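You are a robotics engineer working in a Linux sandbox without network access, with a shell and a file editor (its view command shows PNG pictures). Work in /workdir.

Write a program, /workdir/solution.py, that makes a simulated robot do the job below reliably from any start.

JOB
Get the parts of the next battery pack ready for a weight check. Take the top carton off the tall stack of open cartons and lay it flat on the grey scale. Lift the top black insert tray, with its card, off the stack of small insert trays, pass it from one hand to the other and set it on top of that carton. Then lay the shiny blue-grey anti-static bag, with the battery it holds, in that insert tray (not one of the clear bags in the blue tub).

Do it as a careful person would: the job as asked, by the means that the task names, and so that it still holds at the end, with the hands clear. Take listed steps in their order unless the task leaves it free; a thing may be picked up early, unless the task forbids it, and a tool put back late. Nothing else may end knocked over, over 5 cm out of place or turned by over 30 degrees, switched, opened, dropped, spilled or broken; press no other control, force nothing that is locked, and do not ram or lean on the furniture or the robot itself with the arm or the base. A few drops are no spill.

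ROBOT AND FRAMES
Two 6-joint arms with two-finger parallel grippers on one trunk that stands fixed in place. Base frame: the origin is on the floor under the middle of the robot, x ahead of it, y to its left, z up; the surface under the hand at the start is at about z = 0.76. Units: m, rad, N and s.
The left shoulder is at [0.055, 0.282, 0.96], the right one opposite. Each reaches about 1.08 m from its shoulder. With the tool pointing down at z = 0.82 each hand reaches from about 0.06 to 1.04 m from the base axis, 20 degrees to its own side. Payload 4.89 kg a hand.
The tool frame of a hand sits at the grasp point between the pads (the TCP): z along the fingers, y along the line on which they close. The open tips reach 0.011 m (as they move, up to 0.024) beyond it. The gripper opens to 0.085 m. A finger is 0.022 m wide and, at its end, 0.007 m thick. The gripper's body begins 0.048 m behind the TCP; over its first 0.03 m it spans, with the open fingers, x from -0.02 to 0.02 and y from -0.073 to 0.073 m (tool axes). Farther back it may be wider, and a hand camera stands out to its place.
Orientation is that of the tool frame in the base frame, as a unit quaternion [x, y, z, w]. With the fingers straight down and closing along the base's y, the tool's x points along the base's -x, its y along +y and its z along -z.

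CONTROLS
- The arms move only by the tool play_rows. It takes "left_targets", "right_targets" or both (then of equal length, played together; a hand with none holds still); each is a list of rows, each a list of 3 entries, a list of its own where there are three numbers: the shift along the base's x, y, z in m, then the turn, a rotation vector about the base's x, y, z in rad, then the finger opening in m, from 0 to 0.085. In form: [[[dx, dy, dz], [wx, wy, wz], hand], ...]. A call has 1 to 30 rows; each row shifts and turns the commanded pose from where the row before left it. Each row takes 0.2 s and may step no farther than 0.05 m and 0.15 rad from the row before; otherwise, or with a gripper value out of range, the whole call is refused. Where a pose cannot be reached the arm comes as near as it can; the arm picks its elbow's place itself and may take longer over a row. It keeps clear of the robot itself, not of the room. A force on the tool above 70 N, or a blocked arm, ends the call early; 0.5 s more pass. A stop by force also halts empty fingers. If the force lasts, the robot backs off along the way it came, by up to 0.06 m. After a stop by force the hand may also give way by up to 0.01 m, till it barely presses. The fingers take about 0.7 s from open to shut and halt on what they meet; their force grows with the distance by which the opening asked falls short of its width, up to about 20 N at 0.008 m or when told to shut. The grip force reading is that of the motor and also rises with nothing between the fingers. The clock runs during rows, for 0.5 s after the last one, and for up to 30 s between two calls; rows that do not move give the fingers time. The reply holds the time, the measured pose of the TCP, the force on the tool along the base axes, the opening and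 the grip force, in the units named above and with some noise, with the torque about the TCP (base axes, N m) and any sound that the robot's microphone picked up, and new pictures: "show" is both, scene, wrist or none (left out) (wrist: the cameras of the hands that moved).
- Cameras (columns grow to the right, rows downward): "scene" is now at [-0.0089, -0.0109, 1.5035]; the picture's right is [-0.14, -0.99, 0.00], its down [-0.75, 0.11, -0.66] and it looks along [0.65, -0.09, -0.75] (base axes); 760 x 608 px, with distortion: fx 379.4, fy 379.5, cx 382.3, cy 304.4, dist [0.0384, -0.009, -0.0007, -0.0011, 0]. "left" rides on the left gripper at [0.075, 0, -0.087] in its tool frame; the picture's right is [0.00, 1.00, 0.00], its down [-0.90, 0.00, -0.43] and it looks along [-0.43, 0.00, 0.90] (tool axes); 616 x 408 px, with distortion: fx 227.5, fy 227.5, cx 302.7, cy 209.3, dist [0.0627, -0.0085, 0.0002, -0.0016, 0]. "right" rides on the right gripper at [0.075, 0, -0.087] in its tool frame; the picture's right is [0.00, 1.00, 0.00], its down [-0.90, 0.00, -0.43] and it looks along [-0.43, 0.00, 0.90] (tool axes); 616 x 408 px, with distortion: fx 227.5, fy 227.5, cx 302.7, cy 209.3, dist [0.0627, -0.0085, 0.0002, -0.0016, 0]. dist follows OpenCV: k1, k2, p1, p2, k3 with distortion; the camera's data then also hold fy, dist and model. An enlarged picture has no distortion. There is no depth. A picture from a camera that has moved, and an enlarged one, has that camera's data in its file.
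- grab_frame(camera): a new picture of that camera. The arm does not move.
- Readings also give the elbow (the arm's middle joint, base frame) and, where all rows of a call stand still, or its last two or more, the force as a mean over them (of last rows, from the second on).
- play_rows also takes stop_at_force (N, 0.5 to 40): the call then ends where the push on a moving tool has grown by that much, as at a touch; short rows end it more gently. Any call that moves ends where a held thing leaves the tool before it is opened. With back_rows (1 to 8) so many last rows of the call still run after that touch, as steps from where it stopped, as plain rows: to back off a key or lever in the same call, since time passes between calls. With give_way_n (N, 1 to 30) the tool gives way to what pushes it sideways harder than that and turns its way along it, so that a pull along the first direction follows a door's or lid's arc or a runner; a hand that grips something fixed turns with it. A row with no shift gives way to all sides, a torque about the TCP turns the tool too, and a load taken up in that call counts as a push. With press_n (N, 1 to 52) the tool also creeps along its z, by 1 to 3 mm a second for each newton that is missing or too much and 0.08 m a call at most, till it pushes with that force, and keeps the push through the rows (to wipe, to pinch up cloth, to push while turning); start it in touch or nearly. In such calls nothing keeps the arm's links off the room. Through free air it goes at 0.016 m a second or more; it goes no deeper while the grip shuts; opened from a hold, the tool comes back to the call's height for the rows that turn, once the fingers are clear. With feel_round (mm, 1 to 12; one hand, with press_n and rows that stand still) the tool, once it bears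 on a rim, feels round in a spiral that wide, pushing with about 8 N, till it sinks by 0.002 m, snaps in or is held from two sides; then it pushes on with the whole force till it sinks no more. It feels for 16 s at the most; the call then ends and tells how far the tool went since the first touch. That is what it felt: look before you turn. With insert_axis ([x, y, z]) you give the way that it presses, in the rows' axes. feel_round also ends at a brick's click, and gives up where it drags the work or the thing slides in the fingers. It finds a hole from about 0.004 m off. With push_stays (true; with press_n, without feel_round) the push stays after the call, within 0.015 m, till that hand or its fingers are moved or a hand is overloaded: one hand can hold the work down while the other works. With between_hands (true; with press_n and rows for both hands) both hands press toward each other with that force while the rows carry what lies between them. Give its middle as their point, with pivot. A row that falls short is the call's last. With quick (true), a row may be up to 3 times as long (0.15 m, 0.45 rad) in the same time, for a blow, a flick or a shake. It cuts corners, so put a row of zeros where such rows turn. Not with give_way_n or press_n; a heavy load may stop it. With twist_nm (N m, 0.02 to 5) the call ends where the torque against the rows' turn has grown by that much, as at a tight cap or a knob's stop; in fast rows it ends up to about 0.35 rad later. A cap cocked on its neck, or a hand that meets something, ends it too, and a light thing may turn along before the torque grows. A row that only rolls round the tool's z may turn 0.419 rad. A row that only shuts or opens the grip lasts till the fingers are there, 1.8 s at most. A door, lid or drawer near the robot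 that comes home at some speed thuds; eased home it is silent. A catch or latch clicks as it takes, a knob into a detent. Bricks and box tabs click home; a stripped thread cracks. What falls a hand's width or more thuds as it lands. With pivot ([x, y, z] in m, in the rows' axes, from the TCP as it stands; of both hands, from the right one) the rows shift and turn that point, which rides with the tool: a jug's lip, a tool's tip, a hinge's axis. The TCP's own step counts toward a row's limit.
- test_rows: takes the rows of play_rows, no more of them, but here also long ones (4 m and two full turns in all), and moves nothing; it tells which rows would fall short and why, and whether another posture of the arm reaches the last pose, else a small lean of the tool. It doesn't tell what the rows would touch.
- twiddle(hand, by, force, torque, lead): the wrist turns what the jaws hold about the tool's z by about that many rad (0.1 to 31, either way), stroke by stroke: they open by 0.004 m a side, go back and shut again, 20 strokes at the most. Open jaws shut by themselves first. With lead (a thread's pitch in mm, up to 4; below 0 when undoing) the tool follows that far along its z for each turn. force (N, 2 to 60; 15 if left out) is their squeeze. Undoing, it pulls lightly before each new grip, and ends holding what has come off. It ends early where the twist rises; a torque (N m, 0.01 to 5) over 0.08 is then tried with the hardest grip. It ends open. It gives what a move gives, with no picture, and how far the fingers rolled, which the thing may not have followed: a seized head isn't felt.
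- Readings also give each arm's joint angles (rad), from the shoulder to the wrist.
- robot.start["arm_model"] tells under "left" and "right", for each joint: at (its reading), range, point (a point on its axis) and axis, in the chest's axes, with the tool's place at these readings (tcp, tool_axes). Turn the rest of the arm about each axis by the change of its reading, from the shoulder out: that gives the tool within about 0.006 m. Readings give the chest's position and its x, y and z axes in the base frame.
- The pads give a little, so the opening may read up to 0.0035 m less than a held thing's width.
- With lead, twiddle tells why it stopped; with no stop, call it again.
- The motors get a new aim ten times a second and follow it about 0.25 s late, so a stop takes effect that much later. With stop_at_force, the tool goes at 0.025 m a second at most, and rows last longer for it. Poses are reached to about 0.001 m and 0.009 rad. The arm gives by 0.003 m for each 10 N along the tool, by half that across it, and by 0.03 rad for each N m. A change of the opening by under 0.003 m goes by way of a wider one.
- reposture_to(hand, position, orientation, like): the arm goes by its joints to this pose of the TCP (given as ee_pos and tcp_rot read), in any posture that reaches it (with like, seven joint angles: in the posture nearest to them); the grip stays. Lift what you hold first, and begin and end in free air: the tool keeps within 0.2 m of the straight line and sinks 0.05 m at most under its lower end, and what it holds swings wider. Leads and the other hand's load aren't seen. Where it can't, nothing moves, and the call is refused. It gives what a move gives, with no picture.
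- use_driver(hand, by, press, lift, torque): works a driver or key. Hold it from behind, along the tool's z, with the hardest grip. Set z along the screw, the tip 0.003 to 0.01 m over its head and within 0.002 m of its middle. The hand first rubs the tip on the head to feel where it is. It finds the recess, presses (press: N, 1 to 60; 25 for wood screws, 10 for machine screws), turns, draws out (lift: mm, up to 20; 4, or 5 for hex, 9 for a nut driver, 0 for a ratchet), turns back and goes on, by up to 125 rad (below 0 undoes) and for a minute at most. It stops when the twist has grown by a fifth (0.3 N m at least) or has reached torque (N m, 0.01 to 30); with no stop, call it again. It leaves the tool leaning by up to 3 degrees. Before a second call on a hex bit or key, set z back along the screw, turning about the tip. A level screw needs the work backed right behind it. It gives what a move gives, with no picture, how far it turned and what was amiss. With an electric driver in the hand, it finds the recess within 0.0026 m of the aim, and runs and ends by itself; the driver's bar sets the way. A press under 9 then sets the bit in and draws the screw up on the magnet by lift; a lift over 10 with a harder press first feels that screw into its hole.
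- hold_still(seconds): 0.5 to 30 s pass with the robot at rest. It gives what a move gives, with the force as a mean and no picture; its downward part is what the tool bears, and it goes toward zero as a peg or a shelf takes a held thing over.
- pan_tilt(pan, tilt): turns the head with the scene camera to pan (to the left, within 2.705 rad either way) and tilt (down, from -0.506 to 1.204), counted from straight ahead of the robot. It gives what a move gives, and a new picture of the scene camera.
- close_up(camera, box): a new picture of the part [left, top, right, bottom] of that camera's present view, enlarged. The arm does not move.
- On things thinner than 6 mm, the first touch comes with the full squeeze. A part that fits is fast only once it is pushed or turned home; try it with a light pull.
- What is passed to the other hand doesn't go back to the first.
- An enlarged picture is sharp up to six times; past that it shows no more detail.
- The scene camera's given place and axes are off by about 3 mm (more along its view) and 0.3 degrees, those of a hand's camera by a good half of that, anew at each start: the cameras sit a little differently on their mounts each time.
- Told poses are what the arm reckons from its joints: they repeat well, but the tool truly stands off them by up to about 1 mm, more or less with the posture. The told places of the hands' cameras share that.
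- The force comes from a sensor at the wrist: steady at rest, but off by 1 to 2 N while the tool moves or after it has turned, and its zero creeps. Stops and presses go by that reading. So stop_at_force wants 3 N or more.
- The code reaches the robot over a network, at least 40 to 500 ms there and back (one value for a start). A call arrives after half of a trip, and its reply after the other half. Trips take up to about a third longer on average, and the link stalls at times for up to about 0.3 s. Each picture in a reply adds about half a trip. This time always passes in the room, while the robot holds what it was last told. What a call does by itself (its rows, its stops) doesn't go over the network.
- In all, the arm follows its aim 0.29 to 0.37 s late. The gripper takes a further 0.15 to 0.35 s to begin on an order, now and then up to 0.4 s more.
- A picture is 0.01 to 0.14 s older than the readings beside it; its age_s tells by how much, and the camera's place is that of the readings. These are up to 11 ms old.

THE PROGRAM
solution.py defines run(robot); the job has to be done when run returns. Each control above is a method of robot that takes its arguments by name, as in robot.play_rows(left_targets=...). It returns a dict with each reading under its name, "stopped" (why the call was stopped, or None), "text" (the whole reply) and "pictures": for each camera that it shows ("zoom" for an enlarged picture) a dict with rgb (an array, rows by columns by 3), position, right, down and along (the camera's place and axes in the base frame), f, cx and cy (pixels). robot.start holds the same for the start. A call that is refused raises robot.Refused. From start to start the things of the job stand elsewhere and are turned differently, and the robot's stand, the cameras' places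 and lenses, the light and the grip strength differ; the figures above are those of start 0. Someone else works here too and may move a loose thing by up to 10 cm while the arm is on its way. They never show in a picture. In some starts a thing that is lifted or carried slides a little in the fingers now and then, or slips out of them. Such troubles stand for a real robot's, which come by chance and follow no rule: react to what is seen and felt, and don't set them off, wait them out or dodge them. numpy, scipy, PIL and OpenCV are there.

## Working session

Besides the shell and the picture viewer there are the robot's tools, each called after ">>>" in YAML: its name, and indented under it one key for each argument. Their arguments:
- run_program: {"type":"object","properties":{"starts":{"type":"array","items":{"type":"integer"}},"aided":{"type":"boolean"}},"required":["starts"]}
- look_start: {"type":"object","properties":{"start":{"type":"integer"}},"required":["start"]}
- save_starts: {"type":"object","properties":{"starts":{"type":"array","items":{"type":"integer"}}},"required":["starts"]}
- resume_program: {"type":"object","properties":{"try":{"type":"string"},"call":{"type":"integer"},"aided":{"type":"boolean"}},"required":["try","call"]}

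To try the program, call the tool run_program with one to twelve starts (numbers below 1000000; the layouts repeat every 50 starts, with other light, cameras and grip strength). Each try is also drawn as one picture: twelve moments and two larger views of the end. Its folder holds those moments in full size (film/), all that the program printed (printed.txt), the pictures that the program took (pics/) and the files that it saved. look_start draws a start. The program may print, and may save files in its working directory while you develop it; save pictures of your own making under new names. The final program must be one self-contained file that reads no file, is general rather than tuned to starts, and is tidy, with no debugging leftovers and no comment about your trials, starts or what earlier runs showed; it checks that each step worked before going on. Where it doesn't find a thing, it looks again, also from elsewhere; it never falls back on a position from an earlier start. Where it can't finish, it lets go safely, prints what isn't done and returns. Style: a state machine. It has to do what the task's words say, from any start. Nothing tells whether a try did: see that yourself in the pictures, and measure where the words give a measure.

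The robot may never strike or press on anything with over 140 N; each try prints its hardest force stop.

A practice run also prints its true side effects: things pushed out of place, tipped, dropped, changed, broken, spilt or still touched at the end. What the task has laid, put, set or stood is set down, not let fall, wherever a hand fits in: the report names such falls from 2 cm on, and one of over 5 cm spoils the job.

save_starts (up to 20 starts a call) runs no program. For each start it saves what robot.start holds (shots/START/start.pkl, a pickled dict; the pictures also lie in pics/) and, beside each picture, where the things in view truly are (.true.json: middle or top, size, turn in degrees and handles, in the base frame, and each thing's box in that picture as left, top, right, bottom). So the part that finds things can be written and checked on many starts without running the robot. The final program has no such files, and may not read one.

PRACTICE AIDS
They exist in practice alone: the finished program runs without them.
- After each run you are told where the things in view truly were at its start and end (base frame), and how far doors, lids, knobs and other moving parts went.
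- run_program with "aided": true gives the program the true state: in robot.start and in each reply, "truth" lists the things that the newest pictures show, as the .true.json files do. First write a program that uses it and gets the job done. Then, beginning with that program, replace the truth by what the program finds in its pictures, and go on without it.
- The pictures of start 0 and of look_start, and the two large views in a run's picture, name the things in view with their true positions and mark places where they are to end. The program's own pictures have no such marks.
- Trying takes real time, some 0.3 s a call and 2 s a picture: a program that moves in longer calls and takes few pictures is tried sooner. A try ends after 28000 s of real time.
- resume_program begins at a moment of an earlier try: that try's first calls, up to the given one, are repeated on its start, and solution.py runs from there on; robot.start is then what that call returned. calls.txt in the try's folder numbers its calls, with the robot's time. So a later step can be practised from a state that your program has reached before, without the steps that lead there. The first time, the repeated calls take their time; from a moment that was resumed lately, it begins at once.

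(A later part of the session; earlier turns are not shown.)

```bash
cd /workdir && cat src/d_plan.py; cat src/spy.py; cat mk.sh sm.sh pk.py
```

```text
# ------------------------------------------------------------------ planning

CARTON_BITE = 0.022                      # how far the fingers reach over the carton's corner
CARTON_SLOPE = 0.26                      # the carton's slope as it first meets the scale
SKEWS = (0.5, 0.7, 0.85, 0.95, 1.05)     # angles between the carton's length and the hand that holds it
BEFORE_THE_CORNER = (-0.05, 0.02, 0.0)   # whence the hand slides on to the carton, in the carton's frame
OFF_THE_STACK = (-0.07, -0.17, 0.02)     # the carton's first move, in its own frame
RIM_SPOT = 0.060                         # from the middle of a long rim to where a hand pinches it
RIM_OPENING = 0.021                      # of the fingers that go down on both sides of the rim
MOUTH_SPOT = 0.0062                      # from the bag's cut edge to where a hand pinches it
MOUTH_OPENING = 0.048                    # of the fingers that come down on the film there
FOLD_OPENING = 0.025                     # of the fingers once the film has risen between them
HANGING_BAG = (0.09, 0.09, 0.088)        # the room that the bag takes under the fingertips
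CARRY_GAP = 0.022                        # the room kept under a carried thing


def carton_grip(skew):
    """The level hand that holds the near left corner by the carton's thickness, in the carton's frame."""
    fingers = heading(-skew)
    corner = np.array([-CARTON[0], CARTON[1], -CARTON[2]]) / 2
    inward = 0.011 * (1 - skew / (np.pi / 4)) * np.cross(fingers, UP)
    return tool(corner + inward + (CARTON_BITE - tip_reach(CARTON[2])) * fingers, fingers, -UP)


def carton_view(carton):
    """The left hand's pose for a look at the corner that it is to take."""
    return (carton * carton_grip(0)).turned(0.5 * carton.R[:, 1]).shifted(carton.R @ [-0.06, 0, 0.10])


def carton_distance(points):
    """The distance of points in the carton's frame from the carton with its open flap."""
    return box_distance(points - [FLAP[0] / 2, 0, 0], CARTON[0] + FLAP[0], CARTON[1])


def carton_seat(scale, yaw, grip, aim):
    """The carton's pose on the scale, nearest to the aim, that leaves the button free and the lower finger room."""
    along, across = np.meshgrid(np.arange(-0.046, 0.03, 0.002), np.arange(-0.046, 0.047, 0.002))
    level = Pose.flat(*scale.p + CARTON[2] * UP, yaw)
    shifts = np.column_stack([along.ravel(), across.ravel(), np.zeros(along.size)])
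    button = level.local(scale.at(TARE_BUTTON)) - shifts
    fits = carton_distance(button) > 0.019
    for side in (-0.011, 0.0, 0.011):
        finger = scale.local(level.at(shifts + grip.at([side, 0, tip_reach(CARTON[2])])))
        fits &= box_distance(finger, SCALE[0], SCALE[1], 0.016) > 0
    if not fits.any():
        return None
    places = level.at(shifts[fits])
    return Pose(places[np.linalg.norm(places - aim, axis=1).argmin()], level.R)


@dataclass
class CartonPlan:
    """A grip, and the hand's poses as the carton is laid down."""
    grip: Pose
    hover: Pose
    landing: Pose   # the sloping carton's far side meets the scale
    sunk: Pose      # the open hand has let the held corner down
    back: Pose      # the lower finger is out from under it


def carton_plan(scale, seat, grip):
    level = seat * grip
    ahead, hinge = level.R[:, 2], np.cross(UP, level.R[:, 2])
    under = seat.at(footprint((1.1 * CARTON[0], CARTON[1]), 0.005) + [0.05 * CARTON[0], 0, -CARTON[2]])
    borne = under[box_distance(scale.local(under), SCALE[0], SCALE[1], 0.016) < 0]
    edge = borne[(borne @ ahead).argmax()]
    dip = ((under - edge) @ ahead).max() * np.sin(CARTON_SLOPE)
    landing = level.turned(CARTON_SLOPE * hinge, edge).shifted((0.002 + max(0.0, dip - SCALE[2])) * UP)
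    opened = landing * Pose([0, 0, (tip_reach(CARTON[2]) - tip_reach(WIDE)) / 2])
    lip = opened.at([0, WIDE / 2, tip_reach(WIDE) - 0.015])
    sunk = opened.turned(0.23 * hinge, lip).shifted((scale.p[2] - 0.003 - lip[2]) * UP)
    return CartonPlan(grip, landing.shifted(0.06 * UP), landing, sunk, sunk.shifted(-0.035 * ahead))


def carton_plans(arm, scale, clutter, stack, grips):
    """The plans that leave the wrist room, first those that lay the carton most centrally and clear of the clutter."""
    plans = []
    for grip, yaw, shift in product(grips, np.radians(np.arange(-100, 61, 4)), ([0, 0, 0], [0.03, -0.015, 0])):
        seat = carton_seat(scale, yaw, grip, scale.p + shift)
        plan = seat and carton_plan(scale, seat, grip)
        solved = plan and arm.solve(plan.landing, -1, 0.02)
        if solved:
            wrist = solved[1]
            room = min(wrist[:, 0].min() - 0.06, np.linalg.norm((wrist - arm.base)[:, :2], axis=1).min() - 0.17)
            if room > 0 and box_distance(stack.local(wrist), CARTON[0], CARTON[1]).min() > 0.09:
                cost = seat.apart(scale) + 0.008 * abs(wrap(yaw - stack.yaw)) + 0.1 * max(0.0, 0.25 - wrist[:, 0].min())
                spots = seat.local(clutter)
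                cost += 0.003 * np.count_nonzero((carton_distance(spots) < 0.02) & (spots[:, 0] > 0))
                plans.append((-cost, plan))
    return [plan for _, plan in best_first(plans)]


def sloped_like(hand, other):
    """The hand that holds the carton, with its fingers sloping as much as the other pose's."""
    sine = other.R[2, 2]
    return tool(hand.p, np.sqrt(1 - sine ** 2) * unit(hand.R[:, 2] * [1, 1, 0]) + sine * UP, -UP)


def floor_under(points, things, margin=0.0):
    """The height of the highest of the things, given as (pose, size), under or near the points."""
    return max([BENCH] + [pose.p[2] for pose, size in things
                          if box_distance(pose.local(points), *size[:2]).min() < margin])


def relief(points, things):
    """The height of what a fingertip meets at each of the points; a tray is hollow."""
    heights = np.full(np.shape(points)[:-1], BENCH)
    for pose, size in things:
        inside = -box_distance(pose.local(points), *size[:2])
        top = pose.p[2] - TRAY_DEPTH * (size is TRAY) * (inside > 0.01)
        heights = np.where(inside > 0, np.maximum(heights, top), heights)
    return heights


def has_room(hand, opening, things):
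    """Whether the fingers of a hand that points down keep off the things."""
    tips = tip_reach(0.0)
    layers = ((0.024, 0.016, tips), (0.034, 0.045, tips - 0.02), (0.05, 0.09, tips - 0.04))
    hull = hand.at(np.vstack([footprint((x, opening + y), 0.005) + z * UP for x, y, z in layers]))
    return bool((hull[:, 2] > relief(hull, things) - 0.003).all())


def low_way(poses, size, things):
    """A carried thing's way through the level poses in short steps, each just clear of what lies beneath."""
    way = poses[:1]
    for start, goal in zip(poses, poses[1:]):
        way += between(start, goal, 1 + int(max(start.apart(goal) / 0.018, abs(wrap(goal.yaw - start.yaw)) / 0.09)))
    heights = np.array([floor_under(pose.at(footprint(size)), things, 0.03) for pose in way]) + size[2] + CARRY_GAP
    heights[0] = max(heights[0], way[0].p[2])
    steps = np.arange(len(way))
    return [pose.at_height((heights - 0.012 * np.abs(steps - i)).max()) for i, pose in enumerate(way)]


def rim_grip(side, lean=0.0):
    """The hand that pinches a long rim near the tray's +x end, in the tray's frame.

    Its camera is outward, and it leans outward along the rim where that is needed for the reach.
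    """
    tips = np.array([RIM_SPOT, side * TRAY_RIM, 0.0015 + 0.011 * lean - TRAY_DEPTH])
    return tool(tips + tip_reach(0.0) * UP, -UP, heading(-np.pi / 2)).turned([0, lean, 0], tips)


def rim_pinches(arm, trays, goals, things):
    """The pinches (hand, grip) with room for the fingers from which the tray gets to one of the goals.

    Those with the least lean come first, among them those on the nearer rim, in the order of the tray's given poses.
    """
    pinches = []
    for upright, lean, rim, tray in product((False, True), (0.0, 0.15, 0.3), (-1, 1), trays):
        side = rim * np.copysign(1, tray.R[:, 1] @ arm.outward(tray.p))
        grip = rim_grip(side, lean)
        tips = tray.at(grip.at([0, 0, tip_reach(0.0)]))
        hand = (tray * grip).turned(upright * tray.step_to(tray.levelled())[1], tips)
        outer_finger = tray.at(footprint((0.022, 0.008)) + [RIM_SPOT, side * (TRAY_RIM + 0.014), 0])
        overshot = [(goal * grip).shifted(0.015 * arm.outward(goal.p) + CARRY_GAP * UP) for goal in goals]
        if floor_under(outer_finger, things, 0.003) < max(tips[2], BENCH + 0.001) and any(
                arm.follows([hand, hand.shifted(0.04 * UP), pose]) for pose in overshot):
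            pinches.append((hand, grip))
    return pinches


def meeting_way(arms, stack, carton, things):
    """The tray's poses in front of its stack and where the hands meet: over free bench, or else over the carton."""
    def between_hands(x, y, floor):
        out = sum(arm.outward(np.array([x, y, floor])) for arm in arms)
        return Pose.flat(x, y, floor + CARRY_GAP + TRAY[2], np.arctan2(out[1], out[0]) - np.pi / 2)

    x, y = stack.p[0] - 0.28, stack.p[1]
    for back, left in sorted(product((0.0, 0.05, 0.1, 0.15), (-0.05, 0.0, 0.05, 0.1)), key=np.linalg.norm):
        place = between_hands(x - back, y + left, BENCH)
        if floor_under(place.at(footprint(TRAY)), things, 0.035) == BENCH:
            return place, place
    return between_hands(max(x, carton.p[0]), y, BENCH), between_hands(*carton.p)


def tray_seats(carton, toward):
    return carton.shifted(TRAY[2] * UP).both_ways(toward)


def mouth_seats(tray, toward):
    """Where the fingertips let go of the bag's mouth so that the bag lies in the middle of the tray."""
    return [way * Pose([BAG[0] / 2 - 0.01, 0, 0.004 - TRAY_DEPTH]) for way in tray.both_ways(toward)]


def mouth_grip(arm, mouth, tray):
    """The hand that pinches the bag's mouth and can bring it to the tray, in the mouth's frame; or None."""
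    for side in (-1, 1):
        grip = tool(tip_reach(0.0) * UP, -UP, heading(side * np.pi / 2))
        for seat in mouth_seats(tray, mouth.R[:, 0]):
            if arm.follows([pose * grip for pose in (mouth, peeled(mouth)[-1], peeled(seat)[-1], seat)]):
                return grip
    return None


def bag_slide(mouth, grip, things):
    """The hand that presses on the bag, and the shortest slide that makes room at its mouth; or None."""
    for length, angle, back in product((0.025, 0.05, 0.075, 0.1), (0.0, 0.6, -0.6, 1.2, -1.2), (0.09, 0.06)):
        spot, shift = mouth * Pose([-back, 0, 0]), -length * heading(mouth.yaw + angle)
        floor = relief(spot.p, things)
        press, goal = spot.at_height(floor) * grip, mouth.shifted(0.7 * shift).at_height(floor)
        way = [press] + between(press, press.shifted(shift), 4)
        if (relief(goal.p, things) == floor and has_room(goal * grip, MOUTH_OPENING, things)
                and all(has_room(pose, 0.0, things) for pose in way)):
            return press, shift
    return None


def peeled(mouth):
    """The mouth's poses on an arc that stands the bag up without dragging it, till it hangs free."""
    return [mouth * Pose([-back, 0, up]) for back, up in ((0.0075, 0.04), (0.025, 0.07), (0.025, HANGING_BAG[2] + CARRY_GAP))]


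def view_from_above(arm, thing, height, toward):
    """A pose that puts the hand's camera over an end of a thing, if it can the one toward a direction; or None.

    Far out the hand leans back, which keeps its wrist from under the shelf.
    """
    out = arm.outward(thing.p)
    for lean in np.arange(np.interp(thing.p[0], [0.72, 0.85], [0.0, 0.2]), 0.61, 0.1):
        for way in thing.levelled().both_ways(toward):
            R = turn(lean * np.cross(out, UP)) @ tool(way.p, -UP, -way.R[:, 1]).R
            pose = Pose(way.at([0.075, 0, height]) - height * max(0.0, lean - 0.2) * out - R @ HAND_CAMERA, R)
            if arm.solve(pose, spare=0.015) is not None:
                return pose
    return None




# ---- development harness (never part of the final program)
import pickle, builtins, traceback
def log(*a):
    with open('log.txt','a') as f: builtins.print(*a,file=f)
def fmt(p):return 'None' if p is None else '(%.4f %.4f %.4f y%.1f t%.1f)'%(*p.p,np.degrees(p.yaw),np.degrees(p.tilt))
class Spy:
    def __init__(s,r):
        s.r=r;s.start=r.start;s.Refused=r.Refused;s.n=0;s.T={};s.note(r.start);s.tag='';s.k=0;s.job=None
    def note(s,rep):
        new={}
        for t in rep.get('truth') or []:
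            k={'battery carton':'carton','check scale':'scale','insert tray':'tray','front filled anti-static bag':'bag'}.get(t['name'])
            if k and k not in new:new[k]=t
        for k,t in new.items():
            d=lambda t:(t['centre'],t.get('yaw'),t.get('tilt'))
            if k not in s.T or d(s.T[k])!=d(t):log('      TRUE',k,*d(t))
            s.T[k]=t
    def __getattr__(s,name):
        def call(**kw):
            s.n+=1;rep=getattr(s.r,name)(**kw)
            if name in('play_rows','reposture_to'):
                h=kw.get('hand') or ('left' if 'left_targets' in kw else 'right')
                log(s.n,rep['clock'],h[0]+'*'*(name!='play_rows'),rep[h+'_ee_pos'],'F',rep[h+'_wrist_force'],'w',rep[h+'_grip_width'],'STOP '+rep['stopped'][:90] if rep['stopped'] else '')
            if name=='test_rows' and 'every row' not in rep['text']:log('   test',rep['text'][:100])
            s.note(rep)
            for c,p in (rep.get('pictures') or {}).items():
                q=dict(p);q['png']=cv2.imencode('.png',q.pop('rgb'))[1]
                s.k+=1;j=s.job;log('   pic',s.k,c)
                pickle.dump(dict(pic=q,truth=rep.get('truth'),rep={k:v for k,v in j.body.reading.items() if k not in('pictures','truth','text')},cam=kw.get('camera',c),mounts=j.eyes.mounts,
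                    known={k:(v.p,v.R) for k,v in dict(vars(j),held=j.load and j.held()).items() if isinstance(v,Pose)}),open('%02d_%s_%s.pkl'%(s.k,s.tag,c),'wb'))
            return rep
        return call
def run(robot):
    r=Spy(robot);depth=[0]
    names={id(v):k[:-6] for k,v in globals().items() if isinstance(v,Looks)}
    _fit,_find,_trays=Looks.fit,Looks.find,find_trays
    def fit(self,*a,**k):
        s,p=_fit(self,*a,**k);p.score=s
        if not depth[0]:log('      fit',names[id(self)],'%.2f'%s,fmt(p) if self is not FINGER_LOOKS else (a[1].local(p.p)*1000).round(1))
        return s,p
    def nested(f,label):
        def g(*a,**k):
            depth[0]+=1
            try:res=f(*a,**k)
            finally:depth[0]-=1
            if not depth[0]:log('      find',label or names[id(a[0])],*['%.2f %s'%(p.score,fmt(p)) for p in res[:3]])
            return res
        return g
    Looks.fit=fit;Looks.find=nested(_find,None);globals()['find_trays']=nested(_trays,'TRAYS')
    _mouth=Job.see_mouth
    def see_mouth(self,*a,**k):
        m=_mouth(self,*a,**k);log('      mouth',fmt(m));return m
    Job.see_mouth=see_mouth
    def state(n):
        f=getattr(Job,n)
        def g(self):
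            r.tag=n;log('==',n,'call',r.n)
            try:return f(self)
            except Exception as e:log('SETBACK',type(e).__name__,str(e)[:150]);raise
        g.__name__=n;setattr(Job,n,g)
    for n in 'find_scale find_carton take_carton lay_carton check_carton find_tray take_tray pass_tray set_tray check_tray find_bag take_bag slide_bag lay_bag check_bag recover finish'.split():state(n)
    _astray=Body.astray
    def astray(self,h,d,a):
        x=_astray(self,h,d,a)
        if x:log('   ASTRAY',h,*[np.round(v,4) for v in self.pose[h].step_to(self.measured(h))])
        return x
    Body.astray=astray
    r.job=Job(r)
    if 'resume' in globals():resume(r,r.job)
    if 'mischief' in globals():mischief(r,r.job)
    try:r.job.run()
    except Exception:log(traceback.format_exc());print('CRASH',traceback.format_exc()[-400:])
#!/bin/sh
cd /workdir/src && cat a_head.py b_arm.py c_eye.py d_plan.py e_job.py "$@" > ../solution.py && cd .. && python3 -c "import solution" && wc -l solution.py
#!/bin/sh
# summary of the states of each try of a run
for d in /workdir/runs/$1_*; do echo "$(basename $d): $(grep -E '^==|^SETBACK' $d/log.txt | sed 's/^== //; s/ call.*//; s/^SETBACK Setback \(.*\)/[\1]/' | tr '\n' ' ' | sed 's/find_scale find_carton take_carton lay_carton check_carton/CARTON/; s/find_tray take_tray pass_tray set_tray check_tray/TRAY/; s/find_bag take_bag lay_bag check_bag/BAG/')"; done
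import sys,pickle,cv2,numpy as np,glob
def load(f):
    d=pickle.load(open(f,'rb'));d['pic']['rgb']=cv2.imdecode(d['pic']['png'],1);return d
def montage(ims,cols,w,out,labels=None):
    h=max(int(im.shape[0]*w/im.shape[1]) for im in ims)
    rows=(len(ims)+cols-1)//cols;M=np.zeros((rows*h,cols*w,3),np.uint8)
    for i,im in enumerate(ims):
        if im.ndim==2: im=np.dstack([im]*3)
        hh=int(im.shape[0]*w/im.shape[1]);r=cv2.resize(np.clip(im,0,255).astype(np.uint8),(w,hh),interpolation=cv2.INTER_AREA if w<im.shape[1] else cv2.INTER_CUBIC)
        if labels:cv2.putText(r,labels[i],(4,14),0,.45,(255,255,0),1,cv2.LINE_AA)
        M[i//cols*h:i//cols*h+hh,i%cols*w:(i%cols+1)*w]=r
    cv2.imwrite(out,M[...,::-1])
if __name__=='__main__':
    fs=sys.argv[3:]
    montage([load(f)['pic']['rgb'] for f in fs],int(sys.argv[1]),int(sys.argv[2]),'v/m.png',[f.split('runs/')[-1][:-4] for f in fs])
```

```bash
cd /workdir && ls runs/047_start7 | head -80; cat runs/047_start7/log.txt | cut -c1-260 | sed -n 1,400p | grep -n "" | awk 'NR>=1' | grep -n -i "state\|==" | head -60
```

```text
01_find_scale_scene.pkl
02_find_scale_zoom.pkl
03_find_carton_scene.pkl
04_find_carton_zoom.pkl
05_take_carton_left.pkl
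06_take_carton_left.pkl
07_lay_carton_left.pkl
08_lay_carton_scene.pkl
09_lay_carton_zoom.pkl
10_check_carton_left.pkl
11_find_tray_scene.pkl
12_find_tray_right.pkl
13_take_tray_right.pkl
14_pass_tray_scene.pkl
15_pass_tray_zoom.pkl
16_pass_tray_right.pkl
17_pass_tray_left.pkl
18_pass_tray_right.pkl
19_pass_tray_scene.pkl
20_pass_tray_zoom.pkl
21_pass_tray_right.pkl
22_pass_tray_left.pkl
23_pass_tray_right.pkl
24_pass_tray_scene.pkl
25_pass_tray_zoom.pkl
26_pass_tray_right.pkl
27_pass_tray_left.pkl
28_pass_tray_right.pkl
29_pass_tray_scene.pkl
30_pass_tray_zoom.pkl
31_pass_tray_right.pkl
32_pass_tray_left.pkl
33_pass_tray_right.pkl
34_pass_tray_scene.pkl
35_pass_tray_zoom.pkl
36_pass_tray_right.pkl
37_pass_tray_left.pkl
38_pass_tray_right.pkl
39_set_tray_scene.pkl
40_set_tray_zoom.pkl
41_set_tray_left.pkl
42_set_tray_left.pkl
43_check_tray_left.pkl
44_find_bag_scene.pkl
45_find_bag_right.pkl
46_take_bag_right.pkl
47_lay_bag_right.pkl
48_find_bag_scene.pkl
49_find_bag_right.pkl
50_take_bag_right.pkl
51_lay_bag_right.pkl
52_check_bag_right.pkl
calls.txt
film
film.png
log.txt
pics
printed.txt
solution.py
2:2:== find_scale call 0
12:12:== find_carton call 4
17:17:== take_carton call 6
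70:70:== lay_carton call 55
108:108:== check_carton call 93
113:113:== find_tray call 95
124:124:== take_tray call 103
135:135:== pass_tray call 111
160:160:== recover call 127
164:164:== pass_tray call 131
189:189:== recover call 147
193:193:== pass_tray call 151
218:218:== recover call 167
222:222:== pass_tray call 171
247:247:== recover call 187
252:252:== pass_tray call 191
280:280:== set_tray call 211
302:302:== check_tray call 225
307:307:== find_bag call 228
316:316:== take_bag call 234
331:331:== lay_bag call 247
340:340:== DROP (0.4333 -0.3768 0.8652 y-169.1 t0.3)
345:345:== recover call 256
348:348:== find_bag call 259
356:356:== take_bag call 264
371:371:== lay_bag call 277
382:382:== check_bag call 285
386:386:== finish call 288
```

```bash
cd /workdir && sed -n 113,302p runs/047_start7/log.txt | cut -c1-200; python3 pk.py 2 616 runs/047_start7/{16,17,22,37}_*.pkl
```

```text
== find_tray call 95
96 68.0 l [0.4789, 0.1492, 1.1004] F [3.7, -0.4, -2.2] w 0.0852 
97 72.0 l* [0.4999, 0.4197, 1.4697] F [0.0, 1.9, 1.1] w 0.0852 
   ASTRAY left [0.0201 0.2704 0.3698] [ 1.2007 -0.3386 -0.1834]
99 74.3 l [0.5001, 0.4193, 1.4698] F [0.2, 1.7, 0.5] w 0.0852 
   pic 11 scene
      find CARD 0.84 (0.5480 -0.5124 0.7769 y4.6 t0.0) 0.82 (0.8703 -0.1427 0.8142 y87.1 t0.0) 0.80 (0.7320 -0.1469 0.7860 y97.2 t0.0)
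101 80.5 r [0.8855, -0.1363, 0.935] F [2.2, 2.4, 1.7] w 0.0852 
   pic 12 right
      fit FINGER 0.66 [ 0.3 -0.5 -0.4]
      find TRAYS 0.64 (0.8773 -0.1554 0.8138 y-93.8 t0.1) 0.71 (0.7545 -0.1641 0.7727 y-97.6 t1.0)
== take_tray call 103
104 85.4 r [0.8268, -0.2109, 0.8592] F [2.8, 3.1, 2.0] w 0.0216 
106 92.2 r [0.8268, -0.2114, 0.8296] F [0.4, 0.2, -0.4] w 0.0216 
107 94.0 r [0.8267, -0.2114, 0.8296] F [0.2, 0.0, -0.4] w 0.0048 
108 95.3 r [0.8267, -0.2114, 0.8296] F [0.0, 0.1, -0.1] w 0.0048 
109 97.1 r [0.8261, -0.2101, 0.8515] F [-0.2, -0.2, -0.5] w 0.0048 
   pic 13 right
      fit TRAY 0.19 (0.8753 -0.1540 0.8355 y-93.6 t1.1)
      fit TRAY 0.19 (0.8750 -0.1575 0.8361 y86.4 t0.5)
      fit TRAY 0.19 (0.8753 -0.1540 0.8355 y-93.6 t1.1)
      fit TRAY 0.19 (0.8750 -0.1575 0.8361 y86.4 t0.5)
== pass_tray call 111
   pic 14 scene
   pic 15 zoom
      find CARTON
114 100.9 r [0.8253, -0.2096, 0.8511] F [-0.1, 0.1, -0.4] w 0.0048 
115 105.0 r [0.5438, -0.1584, 0.8109] F [0.2, 0.1, -0.5] w 0.0048 
   pic 16 right
      fit TRAY 0.33 (0.5954 -0.1086 0.7974 y83.4 t1.4)
      fit TRAY 0.33 (0.5959 -0.1050 0.7972 y-96.6 t1.1)
      fit TRAY 0.33 (0.5954 -0.1086 0.7974 y83.4 t1.4)
      fit TRAY 0.33 (0.5959 -0.1049 0.7973 y-96.6 t1.2)
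118 107.4 r [0.5444, -0.1541, 0.8108] F [-0.2, -0.1, -0.4] w 0.0048 
119 112.5 l [0.5927, -0.0141, 0.8815] F [-2.6, 3.5, 7.0] w 0.0852 
   pic 17 left
      fit FINGER 0.68 [-2.1 -0.2 -1.8]
      find TRAYS 0.41 (0.5936 -0.0888 0.8140 y85.1 t6.8)
   pic 18 right
      fit TRAY 0.31 (0.5963 -0.1009 0.7954 y-96.6 t0.4)
      fit TRAY 0.31 (0.5958 -0.1046 0.7957 y83.4 t0.1)
      fit TRAY 0.31 (0.5963 -0.1008 0.7954 y-96.6 t0.4)
      fit TRAY 0.31 (0.5959 -0.1045 0.7958 y83.4 t0.1)
124 118.2 l [0.5526, -0.0307, 0.8669] F [-3.6, 2.9, 5.6] w 0.0207 
126 125.0 l [0.5532, -0.0283, 0.8372] F [-0.1, 0.4, 0.9] w 0.0207 
127 126.8 l [0.5532, -0.0283, 0.8372] F [-0.1, 0.1, 1.0] w 0.0 
SETBACK Setback the left hand got no proper hold of the tray
== recover call 127
129 129.6 l [0.5532, -0.0283, 0.8372] F [0.2, 0.5, 0.9] w 0.016 
130 131.6 l [0.5523, -0.0332, 0.8812] F [0.7, -0.1, -0.5] w 0.016 
131 136.7 l [0.4998, 0.4198, 1.4704] F [3.4, -1.6, -3.5] w 0.0848 
== pass_tray call 131
   pic 19 scene
   pic 20 zoom
      find CARTON 0.74 (0.4647 -0.3656 0.7984 y11.6 t0.0)
134 139.1 r [0.5434, -0.1536, 0.8107] F [-0.2, 0.2, -0.4] w 0.0048 
135 140.1 r [0.5446, -0.1537, 0.8107] F [-0.1, 0.0, -0.3] w 0.0048 
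   pic 21 right
      fit TRAY 0.33 (0.5966 -0.1006 0.7953 y-96.6 t0.4)
      fit TRAY 0.33 (0.5962 -0.1043 0.7957 y83.4 t0.1)
      fit TRAY 0.33 (0.5966 -0.1005 0.7954 y-96.6 t0.3)
      fit TRAY 0.33 (0.5962 -0.1042 0.7958 y83.4 t0.1)
138 142.4 r [0.5446, -0.1537, 0.8108] F [-0.3, -0.1, -0.4] w 0.0048 
139 147.6 l [0.5924, -0.0144, 0.8815] F [0.9, 0.2, 1.1] w 0.0848 
   pic 22 left
      fit FINGER 0.68 [-1.9 -0.1 -2. ]
      find TRAYS 0.40 (0.5945 -0.0892 0.8138 y85.0 t6.6)
   pic 23 right
      fit TRAY 0.32 (0.5966 -0.1006 0.7954 y-96.6 t0.4)
      fit TRAY 0.32 (0.5961 -0.1043 0.7957 y83.4 t0.1)
      fit TRAY 0.32 (0.5966 -0.1005 0.7955 y-96.6 t0.3)
      fit TRAY 0.32 (0.5962 -0.1042 0.7958 y83.4 t0.1)
144 153.2 l [0.5541, -0.0309, 0.8674] F [0.2, 0.2, 0.2] w 0.0213 
146 160.1 l [0.5541, -0.0286, 0.8374] F [0.3, -0.3, 0.7] w 0.0213 
147 162.0 l [0.5541, -0.0286, 0.8374] F [-0.5, -0.4, 1.0] w 0.0 
SETBACK Setback the left hand got no proper hold of the tray
== recover call 147
149 165.1 l [0.5541, -0.0286, 0.8374] F [-0.1, -0.3, 0.7] w 0.016 
150 167.0 l [0.5541, -0.0337, 0.8818] F [-0.7, -0.4, -0.2] w 0.016 
151 172.2 l [0.4994, 0.4188, 1.4706] F [3.8, -1.4, -4.5] w 0.0852 
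== pass_tray call 151
   pic 24 scene
   pic 25 zoom
      find CARTON 0.74 (0.4647 -0.3656 0.7984 y11.6 t0.0)
154 174.6 r [0.5436, -0.1538, 0.811] F [-0.2, -0.1, -0.6] w 0.0048 
155 175.6 r [0.5443, -0.1538, 0.8109] F [-0.3, -0.3, -0.8] w 0.0048 
   pic 26 right
      fit TRAY 0.33 (0.5963 -0.1008 0.7957 y-96.6 t0.4)
      fit TRAY 0.33 (0.5958 -0.1044 0.7960 y83.4 t0.1)
      fit TRAY 0.33 (0.5963 -0.1007 0.7957 y-96.6 t0.4)
      fit TRAY 0.33 (0.5959 -0.1043 0.7961 y83.4 t0.1)
158 177.9 r [0.5443, -0.1538, 0.811] F [-0.2, 0.0, -1.0] w 0.0048 
159 183.1 l [0.5926, -0.0146, 0.8814] F [0.1, 0.0, 1.4] w 0.0852 
   pic 27 left
      fit FINGER 0.68 [-1.9 -0.8 -1.9]
      find TRAYS 0.40 (0.5946 -0.0895 0.8140 y84.8 t6.8)
   pic 28 right
      fit TRAY 0.32 (0.5963 -0.1008 0.7957 y-96.6 t0.4)
      fit TRAY 0.32 (0.5958 -0.1045 0.7960 y83.4 t0.1)
      fit TRAY 0.32 (0.5963 -0.1006 0.7958 y-96.6 t0.3)
      fit TRAY 0.32 (0.5959 -0.1044 0.7961 y83.4 t0.1)
164 188.8 l [0.6454, -0.0393, 0.8655] F [0.6, 0.5, 1.4] w 0.0207 
166 195.6 l [0.6459, -0.0374, 0.8356] F [-0.9, -0.1, 0.0] w 0.0207 
167 197.6 l [0.6459, -0.0374, 0.8355] F [-0.5, -0.3, -0.4] w 0.0 
SETBACK Setback the left hand got no proper hold of the tray
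== recover call 167
169 200.4 l [0.6459, -0.0374, 0.8355] F [-0.6, -0.3, -0.3] w 0.016 
170 202.4 l [0.6466, -0.043, 0.8801] F [-0.8, 0.0, -1.0] w 0.016 
171 207.8 l [0.4995, 0.4185, 1.4703] F [3.5, -1.3, -4.7] w 0.0852 
== pass_tray call 171
   pic 29 scene
   pic 30 zoom
      find CARTON 0.74 (0.4647 -0.3656 0.7984 y11.6 t0.0)
174 210.2 r [0.5432, -0.1537, 0.8107] F [-0.2, -0.5, -0.7] w 0.0048 
175 211.1 r [0.5444, -0.1538, 0.811] F [-0.4, -0.2, -0.9] w 0.0048 
   pic 31 right
      fit TRAY 0.32 (0.5964 -0.1007 0.7955 y-96.6 t0.5)
      fit TRAY 0.33 (0.5960 -0.1044 0.7959 y83.4 t0.1)
      fit TRAY 0.32 (0.5964 -0.1006 0.7956 y-96.6 t0.4)
      fit TRAY 0.32 (0.5960 -0.1043 0.7959 y83.4 t0.1)
178 213.5 r [0.5444, -0.1538, 0.811] F [-0.2, -0.1, -0.5] w 0.0048 
179 218.6 l [0.5925, -0.0154, 0.8815] F [0.0, 0.1, 0.1] w 0.0852 
   pic 32 left
      fit FINGER 0.68 [-1.7 -0.8 -1.7]
      find TRAYS 0.42 (0.5941 -0.0889 0.8139 y85.0 t6.7)
   pic 33 right
      fit TRAY 0.32 (0.5964 -0.1006 0.7956 y-96.6 t0.4)
      fit TRAY 0.32 (0.5959 -0.1043 0.7959 y83.4 t0.1)
      fit TRAY 0.32 (0.5964 -0.1005 0.7956 y-96.6 t0.4)
      fit TRAY 0.32 (0.5960 -0.1042 0.7959 y83.4 t0.1)
184 224.2 l [0.643, -0.0401, 0.867] F [-0.6, -0.7, 0.0] w 0.0204 
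186 230.8 l [0.6434, -0.0379, 0.8381] F [-0.7, 0.2, -0.1] w 0.0204 
187 232.6 l [0.6433, -0.0379, 0.8381] F [-1.0, -0.4, -0.1] w 0.0 
SETBACK Setback the left hand got no proper hold of the tray
== recover call 187
   ASTRAY left [-0.001  -0.0026  0.0021] [-0.0012 -0.0047  0.0048]
189 235.4 l [0.6433, -0.0379, 0.8381] F [-1.3, -0.2, 0.2] w 0.016 
190 237.3 l [0.6428, -0.0423, 0.8825] F [0.3, -0.7, -0.3] w 0.016 
191 242.5 l [0.5004, 0.42, 1.4691] F [3.4, -1.3, -5.4] w 0.0852 
== pass_tray call 191
   pic 34 scene
   pic 35 zoom
      find CARTON 0.74 (0.4647 -0.3656 0.7984 y11.6 t0.0)
194 244.9 r [0.5439, -0.1528, 0.8118] F [-0.1, -0.4, -1.0] w 0.0048 
195 245.9 r [0.5449, -0.1541, 0.8106] F [-0.3, -0.1, -0.9] w 0.0048 
   pic 36 right
      fit TRAY 0.33 (0.5969 -0.1010 0.7950 y-96.6 t0.5)
      fit TRAY 0.33 (0.5965 -0.1046 0.7954 y83.4 t0.1)
      fit TRAY 0.33 (0.5969 -0.1009 0.7951 y-96.6 t0.4)
      fit TRAY 0.33 (0.5965 -0.1046 0.7955 y83.4 t0.1)
198 248.2 r [0.5449, -0.1541, 0.8107] F [-0.4, -0.1, -0.9] w 0.0048 
199 253.4 l [0.5934, -0.0142, 0.8803] F [0.3, 0.3, 0.8] w 0.0852 
   pic 37 left
      fit FINGER 0.68 [-2.  -0.2 -1.6]
      find TRAYS 0.52 (0.5991 -0.0979 0.7949 y-96.5 t0.6)
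   pic 38 right
      fit TRAY 0.32 (0.5969 -0.1010 0.7950 y-96.6 t0.5)
      fit TRAY 0.32 (0.5964 -0.1049 0.7953 y83.4 t0.2)
      fit TRAY 0.32 (0.5969 -0.1009 0.7951 y-96.6 t0.4)
      fit TRAY 0.32 (0.5965 -0.1046 0.7955 y83.4 t0.1)
204 258.7 l [0.5592, -0.0354, 0.8389] F [-0.4, 0.9, 1.3] w 0.0207 
206 265.5 l [0.5591, -0.0359, 0.8092] F [0.6, 0.0, 0.3] w 0.0207 
207 267.5 l [0.5592, -0.0359, 0.8093] F [1.3, -0.2, 0.0] w 0.0048 
208 268.9 l [0.5593, -0.0359, 0.8093] F [1.5, -0.3, 0.2] w 0.0048 
209 270.6 r [0.5444, -0.1541, 0.8108] F [-0.6, -0.5, -0.6] w 0.0207 
210 272.6 r [0.5447, -0.1542, 0.8411] F [-0.3, -0.3, -0.8] w 0.0207 
211 274.1 r [0.5372, -0.2134, 0.8918] F [-0.4, -0.1, -0.5] w 0.0207 
== set_tray call 211
212 278.9 r [0.4995, -0.4192, 1.4711] F [-3.1, -7.0, -2.3] w 0.0852 
   pic 39 scene
   pic 40 zoom
      find CARTON 0.73 (0.4647 -0.3656 0.7984 y11.6 t0.0)
   pic 41 left
      fit TRAY 0.27 (0.5973 -0.1018 0.7956 y83.4 t0.6)
      fit TRAY 0.28 (0.5977 -0.0979 0.7957 y-96.6 t0.7)
      fit TRAY 0.27 (0.5973 -0.1018 0.7956 y83.4 t0.6)
      fit TRAY 0.28 (0.5977 -0.0979 0.7957 y-96.6 t0.7)
218 282.8 l [0.5592, -0.0356, 0.81] F [0.5, -1.7, -0.2] w 0.0048 
219 286.9 l [0.5131, -0.3135, 0.8479] F [-0.6, 1.4, 1.2] w 0.0048 
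   pic 42 left
      fit TRAY 0.20 (0.4611 -0.3700 0.8310 y11.1 t1.6)
      fit TRAY 0.21 (0.4648 -0.3693 0.8321 y-168.9 t0.6)
      fit TRAY 0.20 (0.4610 -0.3700 0.8313 y11.1 t1.2)
      fit TRAY 0.21 (0.4647 -0.3693 0.8323 y-168.9 t0.3)
222 289.3 l [0.5144, -0.3137, 0.8488] F [-0.2, 0.0, 1.2] w 0.0048 
      find CARTON
223 293.5 l [0.5147, -0.3134, 0.8285] F [-0.1, 0.4, 0.3] w 0.0048 
224 295.3 l [0.5146, -0.3135, 0.8286] F [-0.9, 0.6, 0.4] w 0.0207 
225 297.2 l [0.5143, -0.3135, 0.8734] F [-0.4, 0.4, -0.1] w 0.0207 
== check_tray call 225
```

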